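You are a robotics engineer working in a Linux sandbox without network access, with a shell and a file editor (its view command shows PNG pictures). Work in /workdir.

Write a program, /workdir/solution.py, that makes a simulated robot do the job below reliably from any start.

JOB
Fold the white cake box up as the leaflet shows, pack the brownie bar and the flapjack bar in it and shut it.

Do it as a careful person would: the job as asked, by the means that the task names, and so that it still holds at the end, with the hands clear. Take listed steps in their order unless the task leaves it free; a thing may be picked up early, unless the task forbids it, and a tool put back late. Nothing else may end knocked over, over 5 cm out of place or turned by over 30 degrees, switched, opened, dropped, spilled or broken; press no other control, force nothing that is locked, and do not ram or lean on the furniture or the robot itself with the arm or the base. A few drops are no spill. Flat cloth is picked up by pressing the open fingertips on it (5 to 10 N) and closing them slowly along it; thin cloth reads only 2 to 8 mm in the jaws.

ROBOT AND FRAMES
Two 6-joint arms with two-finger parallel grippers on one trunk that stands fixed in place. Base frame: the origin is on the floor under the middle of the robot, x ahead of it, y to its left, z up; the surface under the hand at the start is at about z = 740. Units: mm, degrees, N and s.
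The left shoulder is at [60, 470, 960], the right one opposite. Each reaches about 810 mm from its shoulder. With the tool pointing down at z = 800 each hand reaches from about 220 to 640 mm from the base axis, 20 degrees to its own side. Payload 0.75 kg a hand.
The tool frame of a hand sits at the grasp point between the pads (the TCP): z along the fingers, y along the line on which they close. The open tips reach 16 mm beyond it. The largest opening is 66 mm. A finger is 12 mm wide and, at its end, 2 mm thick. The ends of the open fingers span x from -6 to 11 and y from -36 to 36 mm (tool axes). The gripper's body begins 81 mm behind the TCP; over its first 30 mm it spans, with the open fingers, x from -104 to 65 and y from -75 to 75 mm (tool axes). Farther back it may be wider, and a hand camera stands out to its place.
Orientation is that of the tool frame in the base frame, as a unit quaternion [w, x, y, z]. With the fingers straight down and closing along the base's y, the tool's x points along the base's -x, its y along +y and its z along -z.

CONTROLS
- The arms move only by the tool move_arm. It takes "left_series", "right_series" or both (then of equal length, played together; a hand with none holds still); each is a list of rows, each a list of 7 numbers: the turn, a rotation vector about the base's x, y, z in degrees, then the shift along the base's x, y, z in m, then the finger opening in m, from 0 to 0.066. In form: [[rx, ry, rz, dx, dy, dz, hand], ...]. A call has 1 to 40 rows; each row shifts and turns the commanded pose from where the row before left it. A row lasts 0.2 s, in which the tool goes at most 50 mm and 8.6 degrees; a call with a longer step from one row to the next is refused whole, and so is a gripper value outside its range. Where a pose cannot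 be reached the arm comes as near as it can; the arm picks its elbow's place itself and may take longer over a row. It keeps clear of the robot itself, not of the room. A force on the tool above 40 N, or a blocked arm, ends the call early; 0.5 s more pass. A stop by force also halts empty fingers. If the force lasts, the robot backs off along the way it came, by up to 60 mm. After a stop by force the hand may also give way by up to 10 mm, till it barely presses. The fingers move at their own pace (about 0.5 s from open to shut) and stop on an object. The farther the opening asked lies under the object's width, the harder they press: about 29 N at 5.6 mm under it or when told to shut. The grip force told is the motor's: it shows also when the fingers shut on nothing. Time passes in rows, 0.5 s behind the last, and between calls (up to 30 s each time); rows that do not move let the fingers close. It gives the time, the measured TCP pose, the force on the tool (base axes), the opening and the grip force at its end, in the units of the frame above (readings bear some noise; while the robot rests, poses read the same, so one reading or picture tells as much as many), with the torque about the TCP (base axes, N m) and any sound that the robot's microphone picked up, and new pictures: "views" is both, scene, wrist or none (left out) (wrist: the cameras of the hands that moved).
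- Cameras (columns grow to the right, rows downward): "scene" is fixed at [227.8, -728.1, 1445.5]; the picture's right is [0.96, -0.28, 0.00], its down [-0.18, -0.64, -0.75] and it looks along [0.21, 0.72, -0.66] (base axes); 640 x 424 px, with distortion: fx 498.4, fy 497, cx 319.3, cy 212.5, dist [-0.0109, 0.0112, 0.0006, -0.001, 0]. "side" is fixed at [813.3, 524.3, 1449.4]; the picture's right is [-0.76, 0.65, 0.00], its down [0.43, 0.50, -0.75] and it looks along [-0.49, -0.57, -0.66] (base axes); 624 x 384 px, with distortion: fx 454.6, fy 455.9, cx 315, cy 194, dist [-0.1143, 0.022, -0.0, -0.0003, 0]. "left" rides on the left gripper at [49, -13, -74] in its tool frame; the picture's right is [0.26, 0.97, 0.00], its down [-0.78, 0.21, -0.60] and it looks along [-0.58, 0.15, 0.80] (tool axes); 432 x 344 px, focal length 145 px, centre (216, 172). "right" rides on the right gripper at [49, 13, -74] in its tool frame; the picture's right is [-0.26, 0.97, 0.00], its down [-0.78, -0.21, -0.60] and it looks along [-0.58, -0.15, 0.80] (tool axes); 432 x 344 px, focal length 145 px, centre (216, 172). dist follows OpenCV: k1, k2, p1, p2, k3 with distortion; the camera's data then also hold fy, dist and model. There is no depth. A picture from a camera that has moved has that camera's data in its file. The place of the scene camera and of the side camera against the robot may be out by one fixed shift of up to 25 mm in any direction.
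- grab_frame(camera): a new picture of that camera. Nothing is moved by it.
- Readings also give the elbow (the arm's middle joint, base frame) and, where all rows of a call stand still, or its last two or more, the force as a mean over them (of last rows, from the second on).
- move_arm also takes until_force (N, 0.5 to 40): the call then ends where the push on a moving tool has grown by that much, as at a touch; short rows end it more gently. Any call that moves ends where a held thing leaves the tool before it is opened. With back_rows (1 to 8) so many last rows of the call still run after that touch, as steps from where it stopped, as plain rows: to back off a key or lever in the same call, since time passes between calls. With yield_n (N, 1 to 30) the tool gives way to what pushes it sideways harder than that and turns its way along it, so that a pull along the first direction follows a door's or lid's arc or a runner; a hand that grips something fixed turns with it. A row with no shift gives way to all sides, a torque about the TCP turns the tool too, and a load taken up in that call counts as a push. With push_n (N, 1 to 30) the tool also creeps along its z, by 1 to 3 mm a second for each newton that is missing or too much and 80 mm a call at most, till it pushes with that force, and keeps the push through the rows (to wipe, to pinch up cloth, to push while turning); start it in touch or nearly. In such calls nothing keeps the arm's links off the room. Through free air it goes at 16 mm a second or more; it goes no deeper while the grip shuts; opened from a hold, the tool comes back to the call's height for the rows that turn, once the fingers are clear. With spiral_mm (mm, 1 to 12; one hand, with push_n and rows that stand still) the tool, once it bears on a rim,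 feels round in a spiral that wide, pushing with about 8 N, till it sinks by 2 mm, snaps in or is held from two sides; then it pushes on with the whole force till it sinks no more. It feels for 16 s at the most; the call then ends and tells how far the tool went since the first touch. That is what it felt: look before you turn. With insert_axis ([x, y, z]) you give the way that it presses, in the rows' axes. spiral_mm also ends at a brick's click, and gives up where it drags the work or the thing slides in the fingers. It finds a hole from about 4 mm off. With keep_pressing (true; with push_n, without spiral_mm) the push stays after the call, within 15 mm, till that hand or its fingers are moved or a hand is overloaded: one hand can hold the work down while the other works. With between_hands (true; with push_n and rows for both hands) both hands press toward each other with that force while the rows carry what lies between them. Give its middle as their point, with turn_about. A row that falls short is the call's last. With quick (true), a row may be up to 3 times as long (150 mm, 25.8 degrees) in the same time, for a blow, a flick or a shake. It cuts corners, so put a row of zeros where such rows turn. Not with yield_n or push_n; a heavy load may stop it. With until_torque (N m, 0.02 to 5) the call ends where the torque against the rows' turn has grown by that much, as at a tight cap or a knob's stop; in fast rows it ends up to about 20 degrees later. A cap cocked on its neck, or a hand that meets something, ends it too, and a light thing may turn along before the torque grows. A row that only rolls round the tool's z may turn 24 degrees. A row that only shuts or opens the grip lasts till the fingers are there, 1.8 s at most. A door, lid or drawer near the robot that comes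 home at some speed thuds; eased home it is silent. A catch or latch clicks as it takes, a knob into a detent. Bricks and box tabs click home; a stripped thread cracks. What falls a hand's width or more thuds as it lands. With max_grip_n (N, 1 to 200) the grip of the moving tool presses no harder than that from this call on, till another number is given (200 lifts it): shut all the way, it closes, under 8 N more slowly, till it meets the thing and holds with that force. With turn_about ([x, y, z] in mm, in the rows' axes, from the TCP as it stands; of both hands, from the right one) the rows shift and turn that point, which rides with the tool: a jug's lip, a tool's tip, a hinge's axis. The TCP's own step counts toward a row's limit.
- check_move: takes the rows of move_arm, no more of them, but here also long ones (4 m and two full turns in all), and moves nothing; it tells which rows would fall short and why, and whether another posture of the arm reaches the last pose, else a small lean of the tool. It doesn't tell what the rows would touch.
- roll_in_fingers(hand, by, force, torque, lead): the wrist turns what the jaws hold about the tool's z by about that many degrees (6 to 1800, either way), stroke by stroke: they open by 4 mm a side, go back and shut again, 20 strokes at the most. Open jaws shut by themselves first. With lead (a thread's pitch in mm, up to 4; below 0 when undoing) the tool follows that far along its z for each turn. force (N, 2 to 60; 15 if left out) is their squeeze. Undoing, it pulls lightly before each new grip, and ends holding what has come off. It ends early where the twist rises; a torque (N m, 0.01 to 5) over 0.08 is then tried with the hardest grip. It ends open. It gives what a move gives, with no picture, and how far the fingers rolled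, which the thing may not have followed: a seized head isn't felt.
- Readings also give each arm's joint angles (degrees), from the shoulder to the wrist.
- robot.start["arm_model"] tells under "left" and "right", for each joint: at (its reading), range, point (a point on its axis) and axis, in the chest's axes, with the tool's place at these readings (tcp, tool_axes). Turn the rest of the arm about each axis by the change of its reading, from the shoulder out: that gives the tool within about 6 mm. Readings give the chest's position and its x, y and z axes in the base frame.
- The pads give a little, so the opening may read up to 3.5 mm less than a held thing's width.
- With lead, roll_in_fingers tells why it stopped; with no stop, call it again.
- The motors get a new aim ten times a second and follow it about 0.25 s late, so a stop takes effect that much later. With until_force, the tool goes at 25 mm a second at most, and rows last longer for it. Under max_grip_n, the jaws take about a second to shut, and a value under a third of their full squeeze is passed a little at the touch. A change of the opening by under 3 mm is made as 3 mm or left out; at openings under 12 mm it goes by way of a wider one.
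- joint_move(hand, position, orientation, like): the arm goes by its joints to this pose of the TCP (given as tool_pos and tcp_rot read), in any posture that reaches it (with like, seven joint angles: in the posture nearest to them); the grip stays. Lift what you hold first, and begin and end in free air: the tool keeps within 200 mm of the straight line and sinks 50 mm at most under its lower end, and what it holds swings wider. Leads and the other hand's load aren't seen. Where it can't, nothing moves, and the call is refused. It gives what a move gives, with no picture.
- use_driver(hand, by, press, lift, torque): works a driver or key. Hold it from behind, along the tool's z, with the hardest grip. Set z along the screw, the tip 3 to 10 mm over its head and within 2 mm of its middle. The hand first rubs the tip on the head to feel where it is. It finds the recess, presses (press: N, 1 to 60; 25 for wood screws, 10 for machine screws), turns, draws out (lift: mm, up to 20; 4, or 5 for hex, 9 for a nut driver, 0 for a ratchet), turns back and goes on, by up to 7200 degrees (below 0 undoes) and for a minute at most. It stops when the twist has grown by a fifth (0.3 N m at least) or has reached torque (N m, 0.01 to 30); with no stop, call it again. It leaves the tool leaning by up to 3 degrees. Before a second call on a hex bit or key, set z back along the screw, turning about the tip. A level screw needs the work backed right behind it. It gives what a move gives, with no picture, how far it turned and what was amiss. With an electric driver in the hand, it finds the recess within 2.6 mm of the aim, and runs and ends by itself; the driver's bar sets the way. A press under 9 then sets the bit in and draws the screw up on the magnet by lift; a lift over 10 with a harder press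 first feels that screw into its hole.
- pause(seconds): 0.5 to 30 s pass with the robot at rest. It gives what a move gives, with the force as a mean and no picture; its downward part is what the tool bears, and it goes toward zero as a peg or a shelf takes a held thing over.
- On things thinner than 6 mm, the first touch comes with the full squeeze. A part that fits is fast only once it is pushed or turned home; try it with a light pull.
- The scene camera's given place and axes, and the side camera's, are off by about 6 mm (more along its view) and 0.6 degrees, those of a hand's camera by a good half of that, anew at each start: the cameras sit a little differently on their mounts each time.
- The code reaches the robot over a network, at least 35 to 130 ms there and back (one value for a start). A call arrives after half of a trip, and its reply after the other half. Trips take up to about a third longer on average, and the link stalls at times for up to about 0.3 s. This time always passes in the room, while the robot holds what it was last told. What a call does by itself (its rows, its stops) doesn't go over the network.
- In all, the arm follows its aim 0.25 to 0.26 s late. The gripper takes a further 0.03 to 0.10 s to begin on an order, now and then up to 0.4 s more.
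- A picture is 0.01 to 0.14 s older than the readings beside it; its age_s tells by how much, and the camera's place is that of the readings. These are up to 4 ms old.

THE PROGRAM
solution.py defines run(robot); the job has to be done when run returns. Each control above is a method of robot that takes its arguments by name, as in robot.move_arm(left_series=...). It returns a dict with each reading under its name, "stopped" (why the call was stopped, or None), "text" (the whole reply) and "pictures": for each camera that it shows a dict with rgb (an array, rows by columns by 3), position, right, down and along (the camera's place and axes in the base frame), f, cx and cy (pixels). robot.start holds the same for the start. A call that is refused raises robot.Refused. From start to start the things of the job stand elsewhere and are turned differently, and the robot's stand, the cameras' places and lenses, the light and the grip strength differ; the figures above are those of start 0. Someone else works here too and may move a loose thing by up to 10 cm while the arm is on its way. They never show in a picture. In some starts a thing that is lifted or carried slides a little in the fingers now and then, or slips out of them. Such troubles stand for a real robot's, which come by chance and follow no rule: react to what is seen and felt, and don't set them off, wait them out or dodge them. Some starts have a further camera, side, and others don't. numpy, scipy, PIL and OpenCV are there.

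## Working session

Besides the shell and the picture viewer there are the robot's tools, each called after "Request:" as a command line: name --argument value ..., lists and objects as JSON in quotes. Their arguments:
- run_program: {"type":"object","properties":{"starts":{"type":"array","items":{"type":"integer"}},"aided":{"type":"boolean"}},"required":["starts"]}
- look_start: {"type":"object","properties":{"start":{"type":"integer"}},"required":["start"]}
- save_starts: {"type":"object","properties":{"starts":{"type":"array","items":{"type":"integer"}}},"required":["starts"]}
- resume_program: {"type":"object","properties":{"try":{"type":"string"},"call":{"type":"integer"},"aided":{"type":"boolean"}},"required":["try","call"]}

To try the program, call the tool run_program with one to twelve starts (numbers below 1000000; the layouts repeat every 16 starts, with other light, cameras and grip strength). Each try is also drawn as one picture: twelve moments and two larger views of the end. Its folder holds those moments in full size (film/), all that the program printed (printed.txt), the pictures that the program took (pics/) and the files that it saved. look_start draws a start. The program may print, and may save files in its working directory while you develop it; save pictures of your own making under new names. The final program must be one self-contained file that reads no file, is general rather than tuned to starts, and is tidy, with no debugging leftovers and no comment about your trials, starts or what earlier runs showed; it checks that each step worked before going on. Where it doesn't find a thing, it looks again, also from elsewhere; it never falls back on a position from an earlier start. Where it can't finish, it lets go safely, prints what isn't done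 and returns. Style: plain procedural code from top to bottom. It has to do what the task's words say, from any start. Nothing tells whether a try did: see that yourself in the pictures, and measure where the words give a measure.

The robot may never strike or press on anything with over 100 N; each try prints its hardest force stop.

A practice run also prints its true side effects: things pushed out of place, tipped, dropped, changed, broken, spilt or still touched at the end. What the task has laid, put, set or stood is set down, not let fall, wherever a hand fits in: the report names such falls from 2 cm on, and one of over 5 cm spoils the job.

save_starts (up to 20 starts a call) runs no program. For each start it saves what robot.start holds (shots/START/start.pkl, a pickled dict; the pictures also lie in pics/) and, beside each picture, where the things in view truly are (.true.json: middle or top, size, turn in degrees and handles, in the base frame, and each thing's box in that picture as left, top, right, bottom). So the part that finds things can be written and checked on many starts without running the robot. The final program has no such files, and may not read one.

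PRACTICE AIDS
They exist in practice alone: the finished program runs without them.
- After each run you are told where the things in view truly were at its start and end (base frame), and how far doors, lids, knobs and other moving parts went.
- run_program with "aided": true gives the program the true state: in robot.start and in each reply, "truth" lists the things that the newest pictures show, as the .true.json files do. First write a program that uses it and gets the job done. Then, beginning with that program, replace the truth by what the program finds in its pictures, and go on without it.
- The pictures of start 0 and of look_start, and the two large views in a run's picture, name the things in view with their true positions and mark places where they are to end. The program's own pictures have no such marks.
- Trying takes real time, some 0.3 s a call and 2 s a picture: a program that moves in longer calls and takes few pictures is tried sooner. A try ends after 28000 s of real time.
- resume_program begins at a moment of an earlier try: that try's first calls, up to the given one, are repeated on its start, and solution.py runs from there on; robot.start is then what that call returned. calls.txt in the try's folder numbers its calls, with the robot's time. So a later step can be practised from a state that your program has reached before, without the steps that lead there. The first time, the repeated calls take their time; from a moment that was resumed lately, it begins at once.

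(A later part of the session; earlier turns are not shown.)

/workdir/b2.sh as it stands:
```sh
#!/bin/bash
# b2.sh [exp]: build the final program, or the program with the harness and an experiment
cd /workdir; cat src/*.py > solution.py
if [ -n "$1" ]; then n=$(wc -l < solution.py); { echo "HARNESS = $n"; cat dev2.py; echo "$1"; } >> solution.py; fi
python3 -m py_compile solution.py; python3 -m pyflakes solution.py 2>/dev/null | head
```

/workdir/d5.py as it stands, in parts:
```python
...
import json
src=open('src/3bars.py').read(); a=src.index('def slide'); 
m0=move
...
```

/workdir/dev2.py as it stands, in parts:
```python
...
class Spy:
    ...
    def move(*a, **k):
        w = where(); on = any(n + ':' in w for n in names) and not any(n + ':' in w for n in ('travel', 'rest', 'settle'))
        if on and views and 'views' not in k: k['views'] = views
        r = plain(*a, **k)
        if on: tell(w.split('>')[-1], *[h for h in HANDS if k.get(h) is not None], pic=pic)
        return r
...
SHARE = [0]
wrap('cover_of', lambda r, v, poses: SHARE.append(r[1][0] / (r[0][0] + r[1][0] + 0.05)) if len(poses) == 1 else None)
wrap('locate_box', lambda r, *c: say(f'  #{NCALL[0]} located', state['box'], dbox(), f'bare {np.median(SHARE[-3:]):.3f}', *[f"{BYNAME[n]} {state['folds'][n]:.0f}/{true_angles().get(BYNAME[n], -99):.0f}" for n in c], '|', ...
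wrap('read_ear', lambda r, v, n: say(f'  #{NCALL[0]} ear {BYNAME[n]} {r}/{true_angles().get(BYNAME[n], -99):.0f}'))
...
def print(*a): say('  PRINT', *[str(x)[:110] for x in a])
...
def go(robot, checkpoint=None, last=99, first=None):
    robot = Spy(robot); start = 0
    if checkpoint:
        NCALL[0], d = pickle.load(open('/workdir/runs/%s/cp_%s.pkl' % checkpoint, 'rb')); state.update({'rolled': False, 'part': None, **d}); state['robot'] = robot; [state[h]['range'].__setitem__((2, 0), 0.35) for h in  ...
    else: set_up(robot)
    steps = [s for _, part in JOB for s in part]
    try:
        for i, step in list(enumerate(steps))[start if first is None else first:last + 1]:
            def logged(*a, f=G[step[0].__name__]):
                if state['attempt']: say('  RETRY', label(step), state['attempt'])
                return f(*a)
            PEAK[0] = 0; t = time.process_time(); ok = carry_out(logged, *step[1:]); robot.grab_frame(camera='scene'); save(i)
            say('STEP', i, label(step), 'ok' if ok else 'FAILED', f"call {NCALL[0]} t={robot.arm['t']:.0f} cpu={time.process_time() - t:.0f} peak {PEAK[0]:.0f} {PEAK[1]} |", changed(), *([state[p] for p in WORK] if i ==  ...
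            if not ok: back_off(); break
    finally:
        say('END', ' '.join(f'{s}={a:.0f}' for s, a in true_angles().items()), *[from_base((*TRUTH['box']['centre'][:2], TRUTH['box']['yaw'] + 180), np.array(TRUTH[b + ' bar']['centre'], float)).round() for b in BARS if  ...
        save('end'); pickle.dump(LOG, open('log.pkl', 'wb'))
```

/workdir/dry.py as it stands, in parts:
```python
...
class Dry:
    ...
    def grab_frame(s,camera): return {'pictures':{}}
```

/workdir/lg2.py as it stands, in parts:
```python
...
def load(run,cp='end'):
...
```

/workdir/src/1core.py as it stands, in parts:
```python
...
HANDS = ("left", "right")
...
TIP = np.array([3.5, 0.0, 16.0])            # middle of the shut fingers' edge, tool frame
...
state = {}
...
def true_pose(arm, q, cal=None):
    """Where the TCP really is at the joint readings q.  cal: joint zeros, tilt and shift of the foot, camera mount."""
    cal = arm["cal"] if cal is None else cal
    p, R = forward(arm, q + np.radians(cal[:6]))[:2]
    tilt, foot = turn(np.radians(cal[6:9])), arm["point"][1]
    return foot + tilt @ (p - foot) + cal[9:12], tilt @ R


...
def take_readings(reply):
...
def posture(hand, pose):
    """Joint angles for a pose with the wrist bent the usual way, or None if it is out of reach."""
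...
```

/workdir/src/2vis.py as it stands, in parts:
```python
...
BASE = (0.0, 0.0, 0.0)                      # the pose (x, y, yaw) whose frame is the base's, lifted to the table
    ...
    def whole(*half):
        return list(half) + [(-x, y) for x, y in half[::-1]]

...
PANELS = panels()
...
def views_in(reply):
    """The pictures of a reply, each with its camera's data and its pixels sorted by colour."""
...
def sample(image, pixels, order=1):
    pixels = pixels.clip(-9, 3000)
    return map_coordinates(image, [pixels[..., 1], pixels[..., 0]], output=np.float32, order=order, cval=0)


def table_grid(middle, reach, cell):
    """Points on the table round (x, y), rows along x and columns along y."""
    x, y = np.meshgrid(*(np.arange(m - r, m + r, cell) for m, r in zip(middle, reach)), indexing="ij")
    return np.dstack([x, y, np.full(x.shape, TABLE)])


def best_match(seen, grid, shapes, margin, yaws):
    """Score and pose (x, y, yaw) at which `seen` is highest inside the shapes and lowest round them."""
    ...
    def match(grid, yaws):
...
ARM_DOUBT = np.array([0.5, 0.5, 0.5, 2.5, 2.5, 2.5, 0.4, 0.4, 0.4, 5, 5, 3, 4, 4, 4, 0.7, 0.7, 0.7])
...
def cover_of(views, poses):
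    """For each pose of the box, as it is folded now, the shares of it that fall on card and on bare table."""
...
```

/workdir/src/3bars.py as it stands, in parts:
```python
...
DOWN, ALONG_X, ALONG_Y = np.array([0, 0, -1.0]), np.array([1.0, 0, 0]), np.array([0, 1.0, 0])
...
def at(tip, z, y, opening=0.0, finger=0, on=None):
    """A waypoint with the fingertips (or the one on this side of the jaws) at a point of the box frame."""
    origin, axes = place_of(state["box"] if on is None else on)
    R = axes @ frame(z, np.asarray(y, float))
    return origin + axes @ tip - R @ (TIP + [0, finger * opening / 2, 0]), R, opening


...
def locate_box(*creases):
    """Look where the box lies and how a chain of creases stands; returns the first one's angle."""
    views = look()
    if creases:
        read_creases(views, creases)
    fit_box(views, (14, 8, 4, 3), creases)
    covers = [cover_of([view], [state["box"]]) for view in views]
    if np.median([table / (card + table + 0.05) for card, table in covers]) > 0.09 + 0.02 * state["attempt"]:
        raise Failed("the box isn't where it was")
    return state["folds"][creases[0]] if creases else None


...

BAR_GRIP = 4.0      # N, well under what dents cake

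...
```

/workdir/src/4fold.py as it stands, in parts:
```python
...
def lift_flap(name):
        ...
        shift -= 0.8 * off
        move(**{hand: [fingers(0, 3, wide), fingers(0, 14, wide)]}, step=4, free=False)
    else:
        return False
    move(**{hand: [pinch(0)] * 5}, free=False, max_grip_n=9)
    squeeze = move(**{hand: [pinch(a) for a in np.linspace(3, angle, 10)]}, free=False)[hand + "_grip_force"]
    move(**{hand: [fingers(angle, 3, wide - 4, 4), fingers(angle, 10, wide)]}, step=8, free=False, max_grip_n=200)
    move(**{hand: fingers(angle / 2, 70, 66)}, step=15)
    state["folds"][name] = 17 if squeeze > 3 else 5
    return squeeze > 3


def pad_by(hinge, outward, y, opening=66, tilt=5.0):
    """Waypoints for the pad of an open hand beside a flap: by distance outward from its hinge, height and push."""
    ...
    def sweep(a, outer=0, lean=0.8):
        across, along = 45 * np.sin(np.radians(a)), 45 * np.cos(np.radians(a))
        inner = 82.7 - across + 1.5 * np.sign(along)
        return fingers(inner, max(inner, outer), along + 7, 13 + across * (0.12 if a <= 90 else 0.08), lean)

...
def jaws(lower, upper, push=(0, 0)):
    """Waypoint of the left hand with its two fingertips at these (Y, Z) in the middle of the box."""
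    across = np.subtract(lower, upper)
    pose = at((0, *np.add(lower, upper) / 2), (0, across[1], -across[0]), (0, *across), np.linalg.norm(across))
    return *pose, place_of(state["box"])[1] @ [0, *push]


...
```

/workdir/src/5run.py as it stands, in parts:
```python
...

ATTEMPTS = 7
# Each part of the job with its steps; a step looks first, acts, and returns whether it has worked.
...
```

```bash
cd /workdir && python3 - <<'EOF'
s=open('src/3bars.py').read()
old='''    covers = [cover_of([view], [state["box"]]) for view in views]
    if np.median([table / (card + table + 0.05) for card, table in covers]) > 0.09 + 0.02 * state["attempt"]:
'''
new='''    card, table = cover_of(views, [state["box"]])
    if table / (card + table + 0.02) > 0.105 + 0.02 * state["attempt"]:
'''
assert old in s
open('src/3bars.py','w').write(s.replace(old,new))
d=open('dev2.py').read()
d=d.replace("SHARE.append(r[1][0] / (r[0][0] + r[1][0] + 0.05))","SHARE.append(r[1][0] / (r[0][0] + r[1][0] + 0.02))").replace("np.median(SHARE[-3:])","SHARE[-1]")
open('dev2.py','w').write(d)
EOF
sed -n 380,384p runs/077_start54/calls.txt | cut -c1-300; for k in RS LS IW RW LW LF; do echo -n "$k: "; for d in runs/07[67]_*; do awk -v k=$k '/RETRY lift_flap/{r++} /STOP/{s++} /^STEP/{ if($3=="lift_flap" && $4==k){for(i=1;i<=NF;i++) if($i=="peak") printf "%s%s%s ", $(i+1), (r?"r" r:""), (s?"!" s:"")}; r=0; s=0}' $d/out.txt; echo -n "| "; done; echo; done; ls -d runs/07[67]_* | xargs -n1 basename | tr '\n' ' '
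```

```text
380 735.7 s move_arm
381 738.5 s move_arm
382 739.5 s move_arm
383 740.9 s move_arm
384 741.8 s move_arm
RS: 30 | 33r1 | 32 | 30 | 31 | 28 | 30 | 30 | 31 | 30 | 37r1 | 29 | 26 | 28 | 32 | 31 | 
LS: 28 | 31 | 37 | 28 | 31 | 31 | 34 | 35 | 30 | 37 | 37r1!1 | 26 | 35 | 32 | 32 | 38 | 
IW: 28 28 | 25 29 | 30 27 | 31 34 | 34 31 | 27 28 | 28 32 | 34r1 38r6!1 | 26 32 | 32 34 | 38r2!1 31 | 28 29 | 32 28 | 31 35 | 34 31 | 26 29 | 
RW: 37r4 | 34r1 | 30 | 36r1 | 34r1 | 32r1 | 34r1 | | 32r1 | 33r1 | 34r3!1 | 32 | 32 | | 34r1 | 34r2!2 | 
LW: 32r1 | 29r1 | 30 | 28 | 27 | 36 | 30 | | 32 | 31 | 33 | 30 | 33r1!1 | | 31 | 30 | 
LF: 26 | 34r1 | 27 | 27 | 32r1 | 31 | 28 | | 30 | 28 | 33r1 | 34r2!1 | 31 | | 30 | 36r1!1 | 
076_start17 076_start23 076_start24 076_start27 076_start32 076_start35 076_start36 076_start37 076_start38 076_start57 077_start17 077_start37 077_start38 077_start43 077_start47 077_start54 
```

```bash
cd /workdir && cat > t26.py <<'EOF'
exec(open('lg2.py').read())
for s in (17,37,38):
  P={}
  for r in ('076','077'):
    st=pickle.load(open(f'runs/{r}_start{s}/cp_3.pkl','rb'))[1]
    for h,tip in (('right',(310,-155,0)),('right',(470,-155,0)),('left',(390,140,0))):
        if r=='076':
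            state.clear(); state.update(st); P[tip]=posture(h,at(np.array(tip),DOWN,-ALONG_X if h=='right' else ALONG_Y,on=BASE))
        p,R=true_pose(st[h],P[tip]); print(s,r,h,p+R@TIP,np.degrees(R[:2,2]).round(2),end=' | ')
    print()
EOF
python3 t26.py; for r in 076 077; do sed -n '/STEP 3/,/STEP 6/p' runs/${r}_start17/out.txt | cut -c1-150; done
```

```text
17 076 right [ 310. -155.  740.] [ 0. -0.] | 17 076 right [ 470. -155.  740.] [0. 0.] | 17 076 left [390. 140. 740.] [-0. -0.] | 
17 077 right [ 310.3 -154.5  740.2] [-0.  0.] | 17 077 right [ 470.3 -154.7  740.1] [-0.  0.] | 17 077 left [390.3 140.  740.3] [0. 0.] | 
37 076 right [ 310. -155.  740.] [ 0. -0.] | 37 076 right [ 470. -155.  740.] [0. 0.] | 37 076 left [390. 140. 740.] [-0. -0.] | 
37 077 right [ 309.8 -155.1  740. ] [ 0. -0.] | 37 077 right [ 469.8 -155.   740.2] [ 0. -0.] | 37 077 left [389.9 139.8 739.8] [-0.1 -0.1] | 
38 076 right [ 310. -155.  740.] [ 0. -0.] | 38 076 right [ 470. -155.  740.] [0. 0.] | 38 076 left [390. 140. 740.] [0. 0.] | 
38 077 right [ 310.2 -155.   740.2] [ 0. -0.] | 38 077 right [ 470.1 -155.1  740. ] [ 0. -0.] | 38 077 left [390.  140.4 739.9] [-0. -0.] | 
STEP 3 calibrate ok call 89 t=223 cpu=3 peak 32 l calibrate:739 | 
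  #94 located [ 390.6 -101.5    1.9] dbox [-3.6  0.5  0.1] bare 0.000 | 
STEP 4 lift_flap RS ok call 103 t=247 cpu=0 peak 30 r lift_flap:1006 | RS=18
  #108 located [391.4 -99.9   1.9] dbox [-3.4 -0.1  0.1] bare 0.000 | 
STEP 5 lift_flap LS ok call 119 t=268 cpu=0 peak 28 r lift_flap:998 | LS=19
  #122 located [ 392.1 -100.6    1.6] dbox [-3.1  0.6  0.4] bare 0.000 RS 18/18 | 
  #126 located [ 391.6 -100.6    1.7] dbox [-2.6  0.6  0.3] bare 0.000 | 
  #140 located [392.1 -98.9   1.9] dbox [-3.1 -0.1  0.1] bare 0.004 RS 90/94 | RS=94 RFE=-37 RBE=-37
STEP 6 fold_flap RS ok call 141 t=313 cpu=1 peak 27 l fold_flap:1056>hold:973>bear:256 | 
STEP 3 calibrate ok call 89 t=226 cpu=5 peak 31 l calibrate:744 | 
  #90 bar brownie 0.36 [489. 333.  46.] true [486.0, 333.0, 749.0] 47.00 0
  #91 bar brownie 0.68 [488. 334.  46.] true [486.0, 333.0, 749.0] 47.00 0
  #91 bar flapjack 0.70 [369. 315.  89.] true [365.0, 314.0, 749.0] 89.00 0
  plan ('left', array([488., 334.,  46.]), array([490., 315.,  90.]), (0, 0))
  plan ('left', array([369., 315.,  89.]), array([370., 315.,  90.]), (0, 0))
STEP 4 move_on sides ok call 93 t=236 cpu=1 peak 14 l move_on:1260>clear_bars:922>find_bar:808>overlook:799>travel:320 | 
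  #98 located [ 390.5 -100.1    1.5] dbox [-3.5  0.1  0.5] bare 0.000 | 
  RETRY lift_flap RS 1
  #112 located [394.  -99.6   1.4] dbox [-4.   0.6 -0.4] bare 0.000 | RS=15
STEP 5 lift_flap RS ok call 126 t=282 cpu=1 peak 37 r lift_flap:1033 | RS=20
  #131 located [397.  -97.5   1.2] dbox [-4.  -0.5 -0.2] bare 0.000 | 
  STOP 135 lift_flap:1033 stopped in row 3 (right hand): the force on the tool passed its limit at 40 N (the readings are [-3.  0. -2.] [-14. -10.   1
  PRINT Cut short: stopped in row 3 (right hand): the force on the tool passed its limit at 40 N (the readings are from after the
  SEARCH [397.  -97.5   1.2] -> [ 393.  -101.5    1.2]
  RETRY lift_flap LS 1
  #149 located [395.4 -97.7   1. ] dbox [-3.4 -0.3 -0. ] bare 0.000 | 
STEP 6 lift_flap LS ok call 156 t=323 cpu=2 peak 37 r lift_flap:1025 | LS=15
```

```bash
cd /workdir && diff src_076/1core.py src/1core.py; diff <(sed -n '/^def lift_flap/,/^def pad_by/p' src_076/4fold.py) <(sed -n '/^def lift_flap/,/^def pad_by/p' src/4fold.py); cat > t27.py <<'EOF'
exec(open('lg2.py').read())
np.set_printoptions(precision=2)
for s in (17,37,38):
  for r,c in (('076',3),('077',3),('077',4)):
    st=pickle.load(open(f'runs/{r}_start{s}/cp_{c}.pkl','rb'))[1]
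    print(s,r,c,np.degrees(st['right']['lead']).tolist().__repr__() and np.degrees(st['right']['lead']).ravel(), np.degrees(st['right']['aim']-st['right']['q']))
EOF
python3 t27.py
```

```text
8d7
< from scipy.optimize import least_squares
127c126
<     state.update(robot=robot, folds={}, rolled=False, clicks=0, attempt=0, firmness=1.0)
---
>     state.update(robot=robot, part=None, folds={}, rolled=False, clicks=0, attempt=0, firmness=1.0)
6c6,7
<     level = (2.4, 3.4, 1.6, 2.9, 4.0, 2.0)[state["attempt"] % 6]     # the tilt that puts the outer tip on the table
---
>     # The tilt that puts the outer tip on the table, a little more for the lid's flaps.
>     level = (2.4, 3.4, 1.6, 2.9, 4.0, 2.0)[state["attempt"] % 6] + 0.8 * (PANELS[name][0] == "lid")
17 076 3 [-0.27 -1.    0.06  0.53  0.77  0.28 -0.11 -0.93 -0.02  0.21  0.74  0.04] [-0.47 -0.98  0.24  0.53  0.52  0.17]
17 077 3 [-0.28 -0.88 -0.    0.47  0.61  0.03 -0.14 -0.96 -0.08  0.26  0.75  0.06] [-0.5  -1.03  0.23  0.64  0.35 -0.14]
17 077 4 [-0.17 -0.93  0.29  0.47  0.45  0.12 -0.17 -0.99  0.04  0.26  0.44  0.24] [-0.02 -2.55 -0.53  0.46  0.19  0.51]
37 076 3 [-0.4  -0.32  0.25  0.49  0.86 -0.15 -0.28 -0.47 -0.17  0.37  0.91 -0.29] [-0.65 -0.5   0.13  0.75  0.64 -0.32]
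37 077 3 [-0.26 -0.3   0.27  0.46  0.83 -0.11 -0.26 -0.3  -0.28  0.3   0.58 -0.47] [-0.48 -0.25 -0.06  0.65  0.64 -0.36]
37 077 4 [-0.24 -0.46  0.27  0.46  0.62 -0.11 -0.25 -0.6  -0.28  0.3   0.29 -0.47] [-0.4  -2.07 -0.13  0.35  0.34 -0.04]
38 076 3 [-0.13 -0.26  0.    0.08  0.8  -0.01 -0.17 -0.3  -0.47 -0.    0.43 -0.  ] [-0.34 -0.29 -0.3   0.32  0.67 -0.2 ]
38 077 3 [-0.03 -0.13  0.48  0.25  0.06 -0.26  0.05 -0.06  0.19  0.3   0.02  0.02] [-0.24 -0.04  0.44  0.74 -0.23 -0.64]
38 077 4 [-0.01  0.02  0.51  0.26  0.05 -0.12  0.09  0.01  0.25  0.32  0.02  0.03] [ 0.28 -1.54  0.22  0.64 -0.2   0.26]
```

```bash
cd /workdir && python3 - <<'EOF'
s=open('src/4fold.py').read()
s=s.replace('''    level = (2.4, 3.4, 1.6, 2.9, 4.0, 2.0)[state["attempt"] % 6] + 0.8 * (PANELS[name][0] == "lid")
''','''    misses = state["misses"].count(name)
    level = (2.4, 3.4, 1.6, 2.9, 4.0, 2.0)[misses % 6] + 0.8 * (PANELS[name][0] == "lid")
''').replace('''    state["folds"][name] = 17 if squeeze > 3 else 5
    return squeeze > 3
''','''    state["folds"][name] = 17 if squeeze > 3 else 5
    if squeeze <= 3:
        state["misses"].append(name)
    return squeeze > 3
''')
open('src/4fold.py','w').write(s)
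s=open('src/1core.py').read()
s=s.replace('folds={}, rolled=False','folds={}, misses=[], rolled=False')
open('src/1core.py','w').write(s)
s=open('src/5run.py').read()
s=s.replace('ATTEMPTS = 7','ATTEMPTS = 9')
open('src/5run.py','w').write(s)
d=open('dev2.py').read()
d=d.replace("{'rolled': False, 'part': None, **d}","{'rolled': False, 'part': None, 'misses': [], **d}")
open('dev2.py','w').write(d)
EOF
sed -n '1,/STEP 3/p' runs/077_start38/out.txt | cut -c1-190;  sed -n '/STEP 1 /,/STEP 2 /p' runs/076_start38/out.txt | grep -v " bar \|plan" | cut -c1-190
```

```text
  #13 bar brownie 0.63 [364.   4.  94.] true [363.0, 2.0, 749.0] 93.00 0
  #13 bar flapjack 0.65 [527. -23.  72.] true [526.0, -28.0, 749.0] 71.00 0
STEP 0 calibrate ok call 14 t=63 cpu=4 peak 22 r calibrate:744 | 
STEP 1 choose_places ok call 15 t=63 cpu=0 peak 0 r calibrate:744 |  [390. -70.   0.] [390. -15.   0.] [400.  90.   0.]
  #16 bar brownie 0.62 [364.   8.  94.] true [363.0, 2.0, 749.0] 93.00 0
  #16 bar flapjack 0.64 [528. -23.  72.] true [526.0, -28.0, 749.0] 71.00 0
  plan ('left', array([364.,   8.,  94.]), array([535., 240.,  60.]), (0, 0))
  #19 bar brownie 0.67 [362.   5.  94.] true [363.0, 2.0, 749.0] 93.00 0
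  #22 grip carry_bar:873 39.40 0.90
  #27 bar brownie 0.43 [537. 240.  62.] true [537.0, 235.0, 749.0] 60.00 0
  #28 bar brownie 0.65 [535. 240.  62.] true [537.0, 235.0, 749.0] 60.00 0
  #28 bar flapjack 0.63 [528. -23.  72.] true [526.0, -28.0, 749.0] 71.00 0
  plan ('left', array([535., 240.,  62.]), array([535., 240.,  60.]), (0, 0))
  plan ('left', array([528., -23.,  72.]), array([580., 135.,  90.]), (0, 0.85))
  #31 bar flapjack 0.44 [527. -22.  74.] true [526.0, -28.0, 749.0] 71.00 0
  #35 grip carry_bar:873 44.60 4.50
  #40 bar brownie 0.43 [537. 240.  62.] true [537.0, 235.0, 749.0] 60.00 0
  #41 bar brownie 0.64 [535. 240.  62.] true [537.0, 235.0, 749.0] 60.00 0
  #41 bar flapjack 0.62 [582. 137.  89.] true [581.0, 130.0, 749.0] 89.00 0
  plan ('left', array([535., 240.,  62.]), array([520., 240.,  60.]), (0, 0))
  plan ('left', array([582., 137.,  89.]), array([580., 135.,  90.]), (0, 0.3))
  #45 located [ 422.6 -280.1  -38.3] dbox [-2.6 -2.9 -0.7] bare 0.000 | 
  #49 located [ 422.3 -279.6  -38.3] dbox [-2.3 -3.4 -0.7] bare 0.000 | 
  #57 located [ 405.4 -142.3  -32. ] dbox [-1.4 -3.7  0. ] bare 0.000 | 
  RETRY bring_blank 1
  #58 bar brownie 0.43 [538. 239.  62.] true [537.0, 235.0, 749.0] 60.00 0
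  #59 bar brownie 0.65 [535. 240.  62.] true [537.0, 235.0, 749.0] 60.00 0
  #59 bar flapjack 0.62 [582. 137.  89.] true [581.0, 130.0, 749.0] 89.00 0
  plan ('left', array([535., 240.,  62.]), array([520., 240.,  60.]), (0, 0))
  plan ('left', array([582., 137.,  89.]), array([580., 135.,  90.]), (0, 0.3))
  #63 located [ 405.2 -142.2  -32. ] dbox [-1.2 -3.8 -0. ] bare 0.000 | 
  #68 located [ 405.1 -142.1  -31.9] dbox [-1.1 -3.9 -0.1] bare 0.000 | 
  STOP 71 bring_blank:974>slide:957 stopped in row 3 (right hand): the force on the tool passed its limit at 51 N (the readings are [-14.  11.   2.] [-2. -3. 19.]
  PRINT Cut short: stopped in row 3 (right hand): the force on the tool passed its limit at 51 N (the readings are from after the
  #73 grip back_off:1429 0.00 23.20
  #75 grip back_off:1429 0.00 0.10
  SEARCH [ 405.1 -142.1  -31.9] -> [ 405.1 -142.1  -31.9]
  RETRY bring_blank 2
  #81 bar brownie 0.42 [537. 239.  62.] true [537.0, 235.0, 749.0] 60.00 0
  #82 bar brownie 0.65 [536. 239.  62.] true [537.0, 235.0, 749.0] 60.00 0
  #82 bar flapjack 0.62 [582. 137.  90.] true [581.0, 130.0, 749.0] 89.00 0
  plan ('left', array([536., 239.,  62.]), array([520., 240.,  60.]), (0, 0))
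  plan ('left', array([582., 137.,  90.]), array([580., 135.,  90.]), (0, 0.3))
  #86 located [ 406.5 -142.3  -32. ] dbox [-1.5 -2.7  0. ] bare 0.000 | 
  #91 located [ 405.8 -141.9  -31.9] dbox [-0.8 -3.1 -0.1] bare 0.000 | 
  #99 located [406.6 -78.   -8.1] dbox [-1.6 -3.  -0.9] bare 0.000 | 
  RETRY bring_blank 3
  #100 bar brownie 0.44 [537. 240.  62.] true [537.0, 235.0, 749.0] 60.00 0
  #101 bar brownie 0.65 [535. 240.  62.] true [537.0, 235.0, 749.0] 60.00 0
  #101 bar flapjack 0.63 [582. 136.  89.] true [581.0, 130.0, 749.0] 89.00 0
  plan ('left', array([535., 240.,  62.]), array([520., 240.,  60.]), (0, 0))
  plan ('left', array([582., 136.,  89.]), array([580., 135.,  90.]), (0, 0.3))
  #105 located [406.7 -78.2  -8.1] dbox [-1.7 -2.8 -0.9] bare 0.000 | 
  #110 located [406.5 -77.7  -8. ] dbox [-1.5 -3.3 -1. ] bare 0.000 | 
  #118 located [402.8 -68.6  -3.7] dbox [-0.8 -3.4 -0.3] bare 0.000 | 
STEP 2 bring_blank ok call 119 t=235 cpu=12 peak 27 l bring_blank:964>clear_bars:927>carry_bar:861 | 
  #140 bar brownie 0.44 [538. 239.  62.] true [537.0, 235.0, 749.0] 60.00 0
  #140 bar flapjack 0.60 [581. 137.  88.] true [581.0, 130.0, 749.0] 89.00 0
STEP 3 calibrate ok call 141 t=314 cpu=5 peak 29 l calibrate:744 | 
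STEP 1 choose_places ok call 15 t=63 cpu=0 peak 0 l calibrate:739 |  [390. -70.   0.] [390. -15.   0.] [405.  60.   0.]
  #22 grip carry_bar:865 40.60 7.70
  SEARCH [ 422.4 -280.2  -38.4] -> [ 446.4 -316.2   -2.4]
  RETRY bring_blank 1
  #47 located [ 422.5 -280.1  -38.4] dbox [-2.5 -2.9 -0.6] bare 0.000 | 
  #51 located [ 422.4 -279.9  -38.3] dbox [-2.4 -3.1 -0.7] bare 0.000 | 
  #59 located [ 406.4 -146.4  -34.3] dbox [-2.4 -2.6 -0.7] bare 0.000 | 
  RETRY bring_blank 2
  #65 located [ 406.2 -145.9  -34.3] dbox [-2.2 -3.1 -0.7] bare 0.000 | 
  #69 located [ 406.5 -145.9  -34.2] dbox [-2.5 -3.1 -0.8] bare 0.000 | 
  #77 located [ 398.9 -118.7  -33.1] dbox [-1.9 -3.3 -0.9] bare 0.000 | 
  RETRY bring_blank 3
  #83 located [ 398.8 -118.7  -33.1] dbox [-1.8 -3.3 -0.9] bare 0.000 | 
  #88 located [ 398.2 -118.8  -32.9] dbox [-1.2 -3.2 -1.1] bare 0.000 | 
  #96 located [400.  -74.3  -8.8] dbox [-1.  -3.7 -0.2] bare 0.000 | 
  RETRY bring_blank 4
  #102 located [399.9 -74.6  -8.8] dbox [-0.9 -3.4 -0.2] bare 0.000 | 
  #107 located [399.8 -74.5  -8.7] dbox [-0.8 -3.5 -0.3] bare 0.000 | 
  #115 located [396.4 -70.   -2.4] dbox [-1.4 -3.  -0.6] bare 0.000 | 
STEP 2 bring_blank ok call 116 t=224 cpu=13 peak 23 l bring_blank:938>clear_bars:901>carry_bar:853 | 
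```

```bash
cd /workdir && grep -h "grip carry_bar" runs/0[67]*/out.txt | awk '{printf "%s/%s ", $4, $5}' | fold -w 200; echo; grep -il "dent" runs/*/printed.txt runs/*/*.txt 2>/dev/null | head; ls runs/077_start38; python3 - <<'EOF'
import json,glob
for f in sorted(glob.glob('/workdir/shots/*/pics/*scene*.true.json'))[:16]:
    d=json.load(open(f)); d=d['things'] if isinstance(d,dict) else d
    print([(t['name'][:5],t.get('size')) for t in d if 'bar' in t['name']],end=' ')
EOF
```

```text
42.10/2.80 0.00/17.70 44.60/4.70 40.00/9.80 44.60/3.60 41.20/3.10 44.10/4.40 44.70/3.80 41.70/3.40 44.70/3.10 38.60/8.00 44.90/3.80 42.20/2.80 44.50/4.80 41.40/3.40 44.40/4.90 40.30/3.90 44.10/5.10 40
.90/3.00 44.70/2.70 42.60/2.60 44.40/5.60 41.40/3.90 44.40/5.60 41.90/2.60 44.50/3.80 41.60/2.40 44.60/3.20 40.90/3.50 44.50/4.30 39.40/4.10 44.80/2.60 41.00/3.00 44.80/3.10 39.50/5.60 44.90/3.60 38.9
0/1.70 44.30/4.40 43.40/2.10 46.40/3.30 40.00/8.60 44.50/5.20 40.80/4.20 44.90/3.10 39.60/6.30 44.90/2.90 40.30/3.80 44.20/4.80 40.90/2.70 44.20/4.60 41.30/5.00 44.50/3.70 41.30/2.60 44.50/4.10 44.70/
4.20 41.10/3.90 44.70/4.80 41.60/3.80 44.70/3.80 41.90/2.90 44.70/4.30 38.10/11.00 41.80/3.40 44.90/3.20 40.60/9.10 44.90/3.30 41.30/3.00 44.10/4.70 40.90/0.80 44.10/5.10 42.10/5.10 44.30/5.00 39.20/2
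.50 44.20/5.20 40.80/3.30 44.80/3.10 44.30/4.90 38.10/10.50 44.20/5.20 40.50/5.40 44.50/4.20 38.60/11.80 44.30/5.10 41.00/3.20 44.30/5.20 40.20/6.90 45.00/2.80 39.80/7.00 44.50/4.00 42.60/6.50 45.40/2
.30 40.90/6.60 44.20/4.90 40.80/5.20 44.40/4.60 42.60/7.60 44.40/4.40 43.00/8.40 44.80/4.00 41.00/3.40 44.60/4.30 42.10/3.60 44.70/4.60 40.60/7.70 41.50/7.30 41.50/3.20 44.50/4.40 41.50/3.10 44.50/4.3
0 44.30/4.20 39.30/4.70 44.60/2.90 41.20/4.60 44.70/4.10 41.90/3.60 44.70/4.60 39.40/0.90 44.60/4.50 42.00/3.50 44.60/4.60 41.10/2.90 45.10/2.70 40.10/6.90 45.90/3.90 41.80/2.80 44.50/5.10 42.00/5.30 
44.70/4.20 41.70/3.10 44.70/3.40 
calls.txt
cp_0.pkl
cp_1.pkl
cp_10.pkl
cp_11.pkl
cp_12.pkl
cp_13.pkl
cp_14.pkl
cp_15.pkl
cp_16.pkl
cp_17.pkl
cp_18.pkl
cp_19.pkl
cp_2.pkl
cp_20.pkl
cp_21.pkl
cp_22.pkl
cp_23.pkl
cp_24.pkl
cp_25.pkl
cp_26.pkl
cp_27.pkl
cp_28.pkl
cp_29.pkl
cp_3.pkl
cp_4.pkl
cp_5.pkl
cp_6.pkl
cp_7.pkl
cp_8.pkl
cp_9.pkl
cp_end.pkl
film
film.png
log.pkl
out.txt
pics
printed.txt
solution.py
[('brown', [46.0, 100.0, 18.0]), ('flapj', [46.0, 100.0, 18.0])] [('brown', [46.0, 100.0, 18.0]), ('flapj', [46.0, 100.0, 18.0])] [('brown', [46.0, 100.0, 18.0]), ('flapj', [46.0, 100.0, 18.0])] [('brown', [46.0, 100.0, 18.0]), ('flapj', [46.0, 100.0, 18.0])] [('brown', [46.0, 100.0, 18.0]), ('flapj', [46.0, 100.0, 18.0])] [('brown', [46.0, 100.0, 18.0]), ('flapj', [46.0, 100.0, 18.0])] [('brown', [46.0, 100.0, 18.0]), ('flapj', [46.0, 100.0, 18.0])] [('brown', [46.0, 100.0, 18.0]), ('flapj', [46.0, 100.0, 18.0])] [('brown', [46.0, 100.0, 18.0]), ('flapj', [46.0, 100.0, 18.0])] [('brown', [46.0, 100.0, 18.0]), ('flapj', [46.0, 100.0, 18.0])] [('brown', [46.0, 100.0, 18.0]), ('flapj', [46.0, 100.0, 18.0])] [('brown', [46.0, 100.0, 18.0]), ('flapj', [46.0, 100.0, 18.0])] [('brown', [46.0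, 100.0, 18.0]), ('flapj', [46.0, 100.0, 18.0])] [('brown', [46.0, 100.0, 18.0]), ('flapj', [46.0, 100.0, 18.0])] [('brown', [46.0, 100.0, 18.0]), ('flapj', [46.0, 100.0, 18.0])] [('brown', [46.0, 100.0, 18.0]), ('flapj', [46.0, 100.0, 18.0])] 
```

```bash
cd /workdir && grep "STEP 26" runs/077_start47/out.txt | cut -c1-60; ./b2.sh "def run(robot):
    plain = G['grip']
    def g(h, o, f=200):
        if f == BAR_GRIP:
            for o in (52, 48, 45, 42, 39, 36, 33, 30, 0):
                plain(h, o); dwell(1); say('asked', o, state[h]['width'], state['robot'].arm[h + '_grip_force'])
            plain(h, 60); dwell(2)
            for o in (48, 45, 42, 39, 36):
                plain(h, o); dwell(1); say('again', o, state[h]['width'], state['robot'].arm[h + '_grip_force'])
            return state[h]['width']
        return plain(h, o, f)
    G['grip'] = g
    G['ATTEMPTS']=1; go(robot, ('077_start47', 26), last=27)"
```

```text
STEP 26 stand_lid ok call 502 t=972 cpu=2 peak 19 l stand_li
```

Request:
resume_program --try "077_start47" --call 502 --aided true

```text
start 47: the program ran to its end; ended at 1015 s after 33 calls; force stops 0; side effects: none; picture: runs/086_start47/film.png
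truly, at the start (base frame, mm): white cake box middle [448.0, -91.0, 741.0], turned -178.0 degrees; brownie bar middle [321.0, 173.0, 749.0], turned -9.0 degrees; white cake box inside top [448.0, -93.0, 743.0], turned -178.0 degrees; flapjack bar middle [585.0, 151.0, 749.0], turned -30.0 degrees; white cake box right side middle [340.0, -95.0, 741.0], turned to -0.0 degrees (shut 90.0, open 0.0); white cake box right back ear middle [344.0, -208.0, 741.0], turned to 0.0 degrees (shut 90.0, open 0.0); white cake box back wall middle [452.0, -205.0, 741.0], turned to -0.0 degrees (shut 90.0, open 0.0); white cake box right front ear middle [336.0, 17.0, 741.0], turned to -0.0 degrees (shut 90.0, open 0.0); white cake box inner wall middle [442.0, 81.0, 741.0], turned to -0.0 degrees (shut 90.0, open 0.0); white cake box right lid wing middle [359.0, -319.0, 741.0], turned to 0.0 degrees (shut 90.0, open 0.0); white cake box wall top middle [443.0, 52.0, 741.0], turned to -0.0 degrees (shut 90.0, open 0.0); white cake box front wall middle [444.0, 22.0, 741.0], turned to -0.0 degrees (shut 90.0, open 0.0); white cake box lid middle [456.0, -313.0, 741.0], turned to 0.0 degrees (shut 90.0, open 0.0); white cake box left side middle [556.0, -88.0, 741.0], turned to -0.0 degrees (shut 90.0, open 0.0); white cake box left back ear middle [560.0, -200.0, 741.0], turned to 0.0 degrees (shut 90.0, open 0.0); white cake box left front ear middle [552.0, 25.0, 741.0], turned to -0.0 degrees (shut 90.0, open 0.0)
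truly, at the end (base frame, mm): white cake box middle [389.0, 100.0, 741.0], turned -180.0 degrees; brownie bar middle [444.0, 310.0, 749.0], turned 90.0 degrees; white cake box inside top [389.0, 98.0, 743.0], turned -180.0 degrees; flapjack bar middle [535.0, 386.0, 749.0], turned 90.0 degrees; white cake box wall top middle [388.0, 184.0, 795.0], turned to 88.0 degrees (shut 90.0, open 0.0); white cake box right front ear middle [336.0, 183.0, 768.0], turned to 89.6 degrees (shut 90.0, open 0.0); white cake box front wall middle [388.0, 187.0, 768.0], turned to 89.5 degrees (shut 90.0, open 0.0); white cake box inner wall middle [388.0, 180.0, 769.0], turned to 91.2 degrees (shut 90.0, open 0.0); white cake box lid flap middle [390.0, -121.0, 920.0], turned to 70.2 degrees (shut 90.0, open 0.0); white cake box left front ear middle [440.0, 184.0, 768.0], turned to 89.6 degrees (shut 90.0, open 0.0); white cake box lid middle [390.0, -79.0, 839.0], turned to 8.1 degrees (shut 90.0, open 0.0); white cake box right side middle [307.0, 100.0, 768.0], turned to 90.3 degrees (shut 90.0, open 0.0); white cake box right lid wing middle [314.0, -66.0, 855.0], turned to 94.5 degrees (shut 90.0, open 0.0); white cake box left side middle [470.0, 101.0, 768.0], turned to 89.5 degrees (shut 90.0, open 0.0); white cake box left lid wing middle [463.0, -65.0, 855.0], turned to 99.9 degrees (shut 90.0, open 0.0); white cake box right back ear middle [337.0, 17.0, 768.0], turned to 90.1 degrees (shut 90.0, open 0.0)
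truly, parts that move: white cake box right side turns from 90 (shut) to 0 (open) degrees: -0 at the start, -0 to 90.9 on the way, 90.3 at the end; white cake box right back ear turns from 90 (shut) to 0 (open) degrees: 0 at the start, 0 to 90.1 on the way, 90.1 at the end; white cake box back wall turns from 90 (shut) to 0 (open) degrees: -0 at the start, -0.2 to 90.5 on the way, 41.5 at the end; white cake box right front ear turns from 90 (shut) to 0 (open) degrees: -0 at the start, -0 to 90.1 on the way, 89.6 at the end; white cake box inner wall turns from 90 (shut) to 0 (open) degrees: -0 at the start, -0 to 112.4 on the way, 91.2 at the end; white cake box right lid wing turns from 90 (shut) to 0 (open) degrees: 0 at the start, 0 to 158.8 on the way, 94.5 at the end; white cake box wall top turns from 90 (shut) to 0 (open) degrees: -0 at the start, -0 to 95.4 on the way, 88 at the end; white cake box front wall turns from 90 (shut) to 0 (open) degrees: -0 at the start, -0 to 90.5 on the way, 89.5 at the end
```

```bash
cd /workdir && grep -E "asked|again|STEP" runs/086_start47/out.txt | cut -c1-120; tail -5 runs/086_start47/printed.txt | cut -c1-300
```

```text
asked 52 51.70 0.00
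asked 48 47.60 0.10
asked 45 44.90 1.00
STEP 27 pack brownie 22 FAILED call 529 t=1005 cpu=2 peak 15 l pack:1357>carry_bar:861 | LBE=94
```

```bash
cd /workdir && cut -c1-200 runs/086_start47/out.txt; tail -5 runs/086_start47/printed.txt | cut -c1-300; tail -12 runs/086_start47/calls.txt; tail -16 solution.py
```

```text
  #506 located [390.8 101.6   0.6] dbox [-1.8 -1.6 -0.6] bare 0.022 | RS=90 LS=90 RFE=90 LFE=90 RBE=90 FW=90 WT=88 IW=91 LID=8 RW=94 LW=100 LF=70
  #506 bar brownie 0.39 [445. 315.  94.] true [443.0, 312.0, 749.0] 90.00 0
  #507 bar brownie 0.65 [445. 316.  90.] true [443.0, 312.0, 749.0] 90.00 0
  plan ('left', array([445., 316.,  90.]), array([390.6, 123.6,  90.6]), (0, 0))
  #510 bar brownie 0.67 [444. 315.  90.] true [443.0, 312.0, 749.0] 90.00 0
asked 52 51.70 0.00
asked 48 47.60 0.10
asked 45 44.90 1.00
  STOP 519 pack:1357>carry_bar:873>grip:263 stopped in row 2 (left hand): the held thing left the tool; the commanded pose is now the measu [-1.  1.  1.] [-1. -1. -0.]
  PRINT Cut short: stopped in row 2 (left hand): the held thing left the tool; the commanded pose is now the measured one
  SEARCH [390.8 101.6   0.6] -> [390.8 101.6   0.6]
STEP 27 pack brownie 22 FAILED call 529 t=1005 cpu=2 peak 15 l pack:1357>carry_bar:861 | LBE=94
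END RS=90 LS=90 RFE=90 LFE=90 RBE=90 LBE=94 FW=90 WT=88 IW=91 LID=8 RW=94 LW=100 LF=70 [ 55. 210.   9.] [146. 286.   9.]
524 1001.6 s move_arm
525 1004.7 s move_arm
526 1004.8 s grab_frame
527 1004.9 s grab_frame
528 1005.0 s grab_frame
529 1006.1 s grab_frame
530 1007.5 s move_arm
531 1008.5 s move_arm
532 1009.9 s move_arm
533 1010.9 s move_arm
534 1013.3 s move_arm
535 1014.9 s move_arm
    finally:
        say('END', ' '.join(f'{s}={a:.0f}' for s, a in true_angles().items()), *[from_base((*TRUTH['box']['centre'][:2], TRUTH['box']['yaw'] + 180), np.array(TRUTH[b + ' bar']['centre'], float)).round() for b in BARS if b + ' bar' in TRUTH])
        save('end'); pickle.dump(LOG, open('log.pkl', 'wb'))
def run(robot):
    plain = G['grip']
    def g(h, o, f=200):
        if f == BAR_GRIP:
            for o in (52, 48, 45, 42, 39, 36, 33, 30, 0):
                plain(h, o); dwell(1); say('asked', o, state[h]['width'], state['robot'].arm[h + '_grip_force'])
            plain(h, 60); dwell(2)
            for o in (48, 45, 42, 39, 36):
                plain(h, o); dwell(1); say('again', o, state[h]['width'], state['robot'].arm[h + '_grip_force'])
            return state[h]['width']
        return plain(h, o, f)
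    G['grip'] = g
    G['ATTEMPTS']=1; go(robot, ('077_start47', 26), last=27)
```

```bash
cd /workdir && ./b2.sh "def run(robot):
    plain = G['grip']
    def g(h, o, f=200):
        if f == BAR_GRIP:
            for F in (2, 3, 4, 6, 9, 14, 200, 3):
                try:
                    w = plain(h, 0, F); g0 = state['robot'].arm[h + '_grip_force']; dwell(2); say('asked', F, w, g0, state[h]['width'], state['robot'].arm[h + '_grip_force'])
                    if F != 3 or w > 99: pass
                    plain(h, 60)
                except Failed as e: say('asked', F, e)
            return plain(h, 0, 3)
        return plain(h, o, f)
    G['grip'] = g
    G['ATTEMPTS']=1; go(robot, ('077_start47', 26), last=27)"
```

```text
(no output)
```

Request:
resume_program --try "077_start47" --call 502 --aided true

```text
start 47: the program ran to its end; ended at 1055 s after 45 calls; force stops 0; side effects: cb brownie broken; picture: runs/087_start47/film.png
truly, at the start (base frame, mm): white cake box middle [448.0, -91.0, 741.0], turned -178.0 degrees; brownie bar middle [321.0, 173.0, 749.0], turned -9.0 degrees; white cake box inside top [448.0, -93.0, 743.0], turned -178.0 degrees; flapjack bar middle [585.0, 151.0, 749.0], turned -30.0 degrees; white cake box right side middle [340.0, -95.0, 741.0], turned to -0.0 degrees (shut 90.0, open 0.0); white cake box right back ear middle [344.0, -208.0, 741.0], turned to 0.0 degrees (shut 90.0, open 0.0); white cake box back wall middle [452.0, -205.0, 741.0], turned to -0.0 degrees (shut 90.0, open 0.0); white cake box right front ear middle [336.0, 17.0, 741.0], turned to -0.0 degrees (shut 90.0, open 0.0); white cake box inner wall middle [442.0, 81.0, 741.0], turned to -0.0 degrees (shut 90.0, open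 0.0); white cake box right lid wing middle [359.0, -319.0, 741.0], turned to 0.0 degrees (shut 90.0, open 0.0); white cake box wall top middle [443.0, 52.0, 741.0], turned to -0.0 degrees (shut 90.0, open 0.0); white cake box front wall middle [444.0, 22.0, 741.0], turned to -0.0 degrees (shut 90.0, open 0.0); white cake box lid middle [456.0, -313.0, 741.0], turned to 0.0 degrees (shut 90.0, open 0.0); white cake box left side middle [556.0, -88.0, 741.0], turned to -0.0 degrees (shut 90.0, open 0.0); white cake box left back ear middle [560.0, -200.0, 741.0], turned to 0.0 degrees (shut 90.0, open 0.0); white cake box left front ear middle [552.0, 25.0, 741.0], turned to -0.0 degrees (shut 90.0, open 0.0)
truly, at the end (base frame, mm): white cake box middle [389.0, 100.0, 741.0], turned -180.0 degrees; brownie bar middle [443.0, 310.0, 749.0], turned 89.0 degrees; white cake box inside top [389.0, 98.0, 743.0], turned -180.0 degrees; flapjack bar middle [535.0, 386.0, 749.0], turned 90.0 degrees; white cake box wall top middle [388.0, 184.0, 795.0], turned to 88.0 degrees (shut 90.0, open 0.0); white cake box right front ear middle [336.0, 183.0, 768.0], turned to 89.6 degrees (shut 90.0, open 0.0); white cake box front wall middle [388.0, 187.0, 768.0], turned to 89.5 degrees (shut 90.0, open 0.0); white cake box inner wall middle [388.0, 180.0, 769.0], turned to 91.2 degrees (shut 90.0, open 0.0); white cake box lid flap middle [390.0, -121.0, 920.0], turned to 70.2 degrees (shut 90.0, open 0.0); white cake box lid middle [390.0, -79.0, 839.0], turned to 8.1 degrees (shut 90.0, open 0.0); white cake box right side middle [307.0, 100.0, 768.0], turned to 90.3 degrees (shut 90.0, open 0.0); white cake box right lid wing middle [314.0, -66.0, 855.0], turned to 94.5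 degrees (shut 90.0, open 0.0); white cake box left side middle [470.0, 101.0, 768.0], turned to 89.5 degrees (shut 90.0, open 0.0); white cake box left lid wing middle [463.0, -65.0, 855.0], turned to 99.9 degrees (shut 90.0, open 0.0); white cake box right back ear middle [337.0, 17.0, 768.0], turned to 90.1 degrees (shut 90.0, open 0.0); white cake box left back ear middle [442.0, 20.0, 768.0], turned to 94.4 degrees (shut 90.0, open 0.0)
truly, parts that move: white cake box right side turns from 90 (shut) to 0 (open) degrees: -0 at the start, -0 to 90.3 on the way, 90.3 at the end; white cake box right back ear turns from 90 (shut) to 0 (open) degrees: 0 at the start, 0 to 90.1 on the way, 90.1 at the end; white cake box back wall turns from 90 (shut) to 0 (open) degrees: -0 at the start, -0 to 41.5 on the way, 41.5 at the end; white cake box right front ear turns from 90 (shut) to 0 (open) degrees: -0 at the start, -0 to 89.6 on the way, 89.6 at the end; white cake box inner wall turns from 90 (shut) to 0 (open) degrees: -0 at the start, -0 to 91.2 on the way, 91.2 at the end; white cake box right lid wing turns from 90 (shut) to 0 (open) degrees: 0 at the start, 0 to 94.5 on the way, 94.5 at the end; white cake box wall top turns from 90 (shut) to 0 (open) degrees: -0 at the start, -0 to 88 on the way, 88 at the end; white cake box front wall turns from 90 (shut) to 0 (open) degrees: -0 at the start, -0 to 89.5 on the way, 89.5 at the end
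```

```bash
cd /workdir && grep -E "asked|again|STEP" runs/087_start47/out.txt | cut -c1-120
```

```text
asked 2 40.80 4.30 40.80 4.00
asked 3 40.10 1.60 39.80 4.70
asked 4 42.50 2.10 40.10 4.90
asked 6 41.10 3.60 39.80 5.20
asked 9 40.10 5.90 38.40 6.80
asked 14 36.70 11.30 35.70 12.00
asked 200 25.80 24.20 24.10 24.50
asked 3 30.30 2.30 30.30 1.90
STEP 27 pack brownie 22 FAILED call 541 t=1044 cpu=1 peak 13 r pack:1352>rest:731 | RFE=90 BW=42
```

```bash
cd /workdir && sed -i 's/^BAR_GRIP = 4.0 /BAR_GRIP = 3.5 /' src/3bars.py && awk 'length>125 {print FILENAME":"FNR": "length}' src/*.py; grep -n '^$' src/4fold.py | awk -F: 'NR>2 && $1==p+1 && p==q+1 {print "triple blank at", $1} {q=p; p=$1}'; awk 'length>125 {print}' src/*.py
```

```text
src/2vis.py:20: 127
src/2vis.py:178: 131
src/2vis.py:188: 131
src/2vis.py:216: 126
src/2vis.py:246: 136
src/2vis.py:248: 135
src/2vis.py:282: 131
src/3bars.py:59: 127
src/4fold.py:136: 129
src/4fold.py:137: 128
src/4fold.py:420: 126
             "inner": ("top", (0, 1), whole((79.2, 146.3), (76.1, 198.8), (62, 198.8), (62, 201.7), (28, 201.7), (28, 198.8))),
    rough = match(table_grid(*((near[:2], (150, 150)) if near is not None else ((450, 0), (330, 560))), 4.0), range(0, 180, 10))[1]
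    return best_match(np.clip(seen, -1.5, 1.5), grid, [corners[:, :2] for _, _, corners in PANELS.values()], 25, range(-80, 81, 4))
        drop = (red[:, 7:-9] - red[:, 9:-7]) * sample(view["table"], line[:, 16:], 0) * sample(view["card"], line[:, :-16], 0)
    x = np.concatenate([state["box"], [state["folds"].get(name, 0) for name in creases]] + [state[camera]["cal"] for camera in cameras])
    doubt = np.concatenate([[30, 30, 10], [3] * len(creases)] + [ARM_DOUBT if camera in HANDS else CAMERA_DOUBT for camera in cameras])
    return [np.mean([sample(view[kind], spots, 0).mean(1) for view, spots in zip(views, pixels)], 0) for kind in ("pale", "table")]
    return [view for camera in ("scene", *HANDS) for view in views_in(take_readings(state["robot"].grab_frame(camera=camera)))]
    move(**{hand: [sweep(-10), sweep(10), sweep(30, 70), sweep(50, 90), sweep(70, 94), sweep(88, 93, 0.55)]}, step=8, free=False)
    move(**{hand: [sweep(105, 88, 0.3)] + [sweep(a, 85, 0.3) for a in (120, 135, 149 if end > 0 else 157)]}, step=6, free=False)
    move(left=[jaws((82, 62), (46, 84)), jaws((83, 61), (48, 72)), jaws((82.5, 59), (50, 59))], step=3, degrees=3, free=False)
```

```bash
cd /workdir && python3 - <<'EOF'
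def sub(f, pairs):
    s=open(f).read()
    for a,b in pairs:
        assert s.count(a)==1,(f,a)
        s=s.replace(a,b)
    open(f,'w').write(s)
sub('src/2vis.py',[
('''whole((79.2, 146.3), (76.1, 198.8), (62, 198.8), (62, 201.7), (28, 201.7), (28, 198.8))),''',
 '''whole((79.2, 146.3), (76.1, 198.8), (62, 198.8), (62, 201.7),
                                            (28, 201.7), (28, 198.8))),'''),
('''    rough = match(table_grid(*((near[:2], (150, 150)) if near is not None else ((450, 0), (330, 560))), 4.0), range(0, 180, 10))[1]
''','''    middle, reach = ((450, 0), (330, 560)) if near is None else (near[:2], (150, 150))
    rough = match(table_grid(middle, reach, 4.0), range(0, 180, 10))[1]
'''),
('''    return best_match(np.clip(seen, -1.5, 1.5), grid, [corners[:, :2] for _, _, corners in PANELS.values()], 25, range(-80, 81, 4))
''','''    shapes = [corners[:, :2] for _, _, corners in PANELS.values()]
    return best_match(np.clip(seen, -1.5, 1.5), grid, shapes, 25, range(-80, 81, 4))
'''),
('''        drop = (red[:, 7:-9] - red[:, 9:-7]) * sample(view["table"], line[:, 16:], 0) * sample(view["card"], line[:, :-16], 0)
''','''        fitting = sample(view["table"], line[:, 16:], 0) * sample(view["card"], line[:, :-16], 0)
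        drop = (red[:, 7:-9] - red[:, 9:-7]) * fitting
'''),
('''[state["folds"].get(name, 0) for name in creases]] + [state[camera]["cal"] for camera in cameras])''',
 '''[state["folds"].get(name, 0) for name in creases]]
                       + [state[camera]["cal"] for camera in cameras])'''),
('''[3] * len(creases)] + [ARM_DOUBT if''','''[3] * len(creases)]
                           + [ARM_DOUBT if'''),
('''zip(views, pixels)], 0) for kind in ("pale", "table")]''','''zip(views, pixels)], 0)
            for kind in ("pale", "table")]'''),
])
sub('src/3bars.py',[
('''    return [view for camera in ("scene", *HANDS) for view in views_in(take_readings(state["robot"].grab_frame(camera=camera)))]
''','''    return [view for camera in ("scene", *HANDS)
            for view in views_in(take_readings(state["robot"].grab_frame(camera=camera)))]
''')])
sub('src/4fold.py',[
('''    move(**{hand: [sweep(-10), sweep(10), sweep(30, 70), sweep(50, 90), sweep(70, 94), sweep(88, 93, 0.55)]}, step=8, free=False)
    move(**{hand: [sweep(105, 88, 0.3)] + [sweep(a, 85, 0.3) for a in (120, 135, 149 if end > 0 else 157)]}, step=6, free=False)
''','''    to_square = [sweep(-10), sweep(10), sweep(30, 70), sweep(50, 90), sweep(70, 94), sweep(88, 93, 0.55)]
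    beyond = [sweep(105, 88, 0.3)] + [sweep(a, 85, 0.3) for a in (120, 135, 149 if end > 0 else 157)]
    move(**{hand: to_square}, step=8, free=False)
    move(**{hand: beyond}, step=6, free=False)
'''),
('''    move(left=[jaws((82, 62), (46, 84)), jaws((83, 61), (48, 72)), jaws((82.5, 59), (50, 59))], step=3, degrees=3, free=False)
''','''    down = [jaws((82, 62), (46, 84)), jaws((83, 61), (48, 72)), jaws((82.5, 59), (50, 59))]
    move(left=down, step=3, degrees=3, free=False)
''')])
EOF
rm -rf src_087; cp -r src src_087; ./b2.sh 'def run(robot): go(robot)'; df -h /workdir | tail -1; du -sh runs
```

```text
/dev/vda        252G   14G   68G  17% /
13G	runs
```

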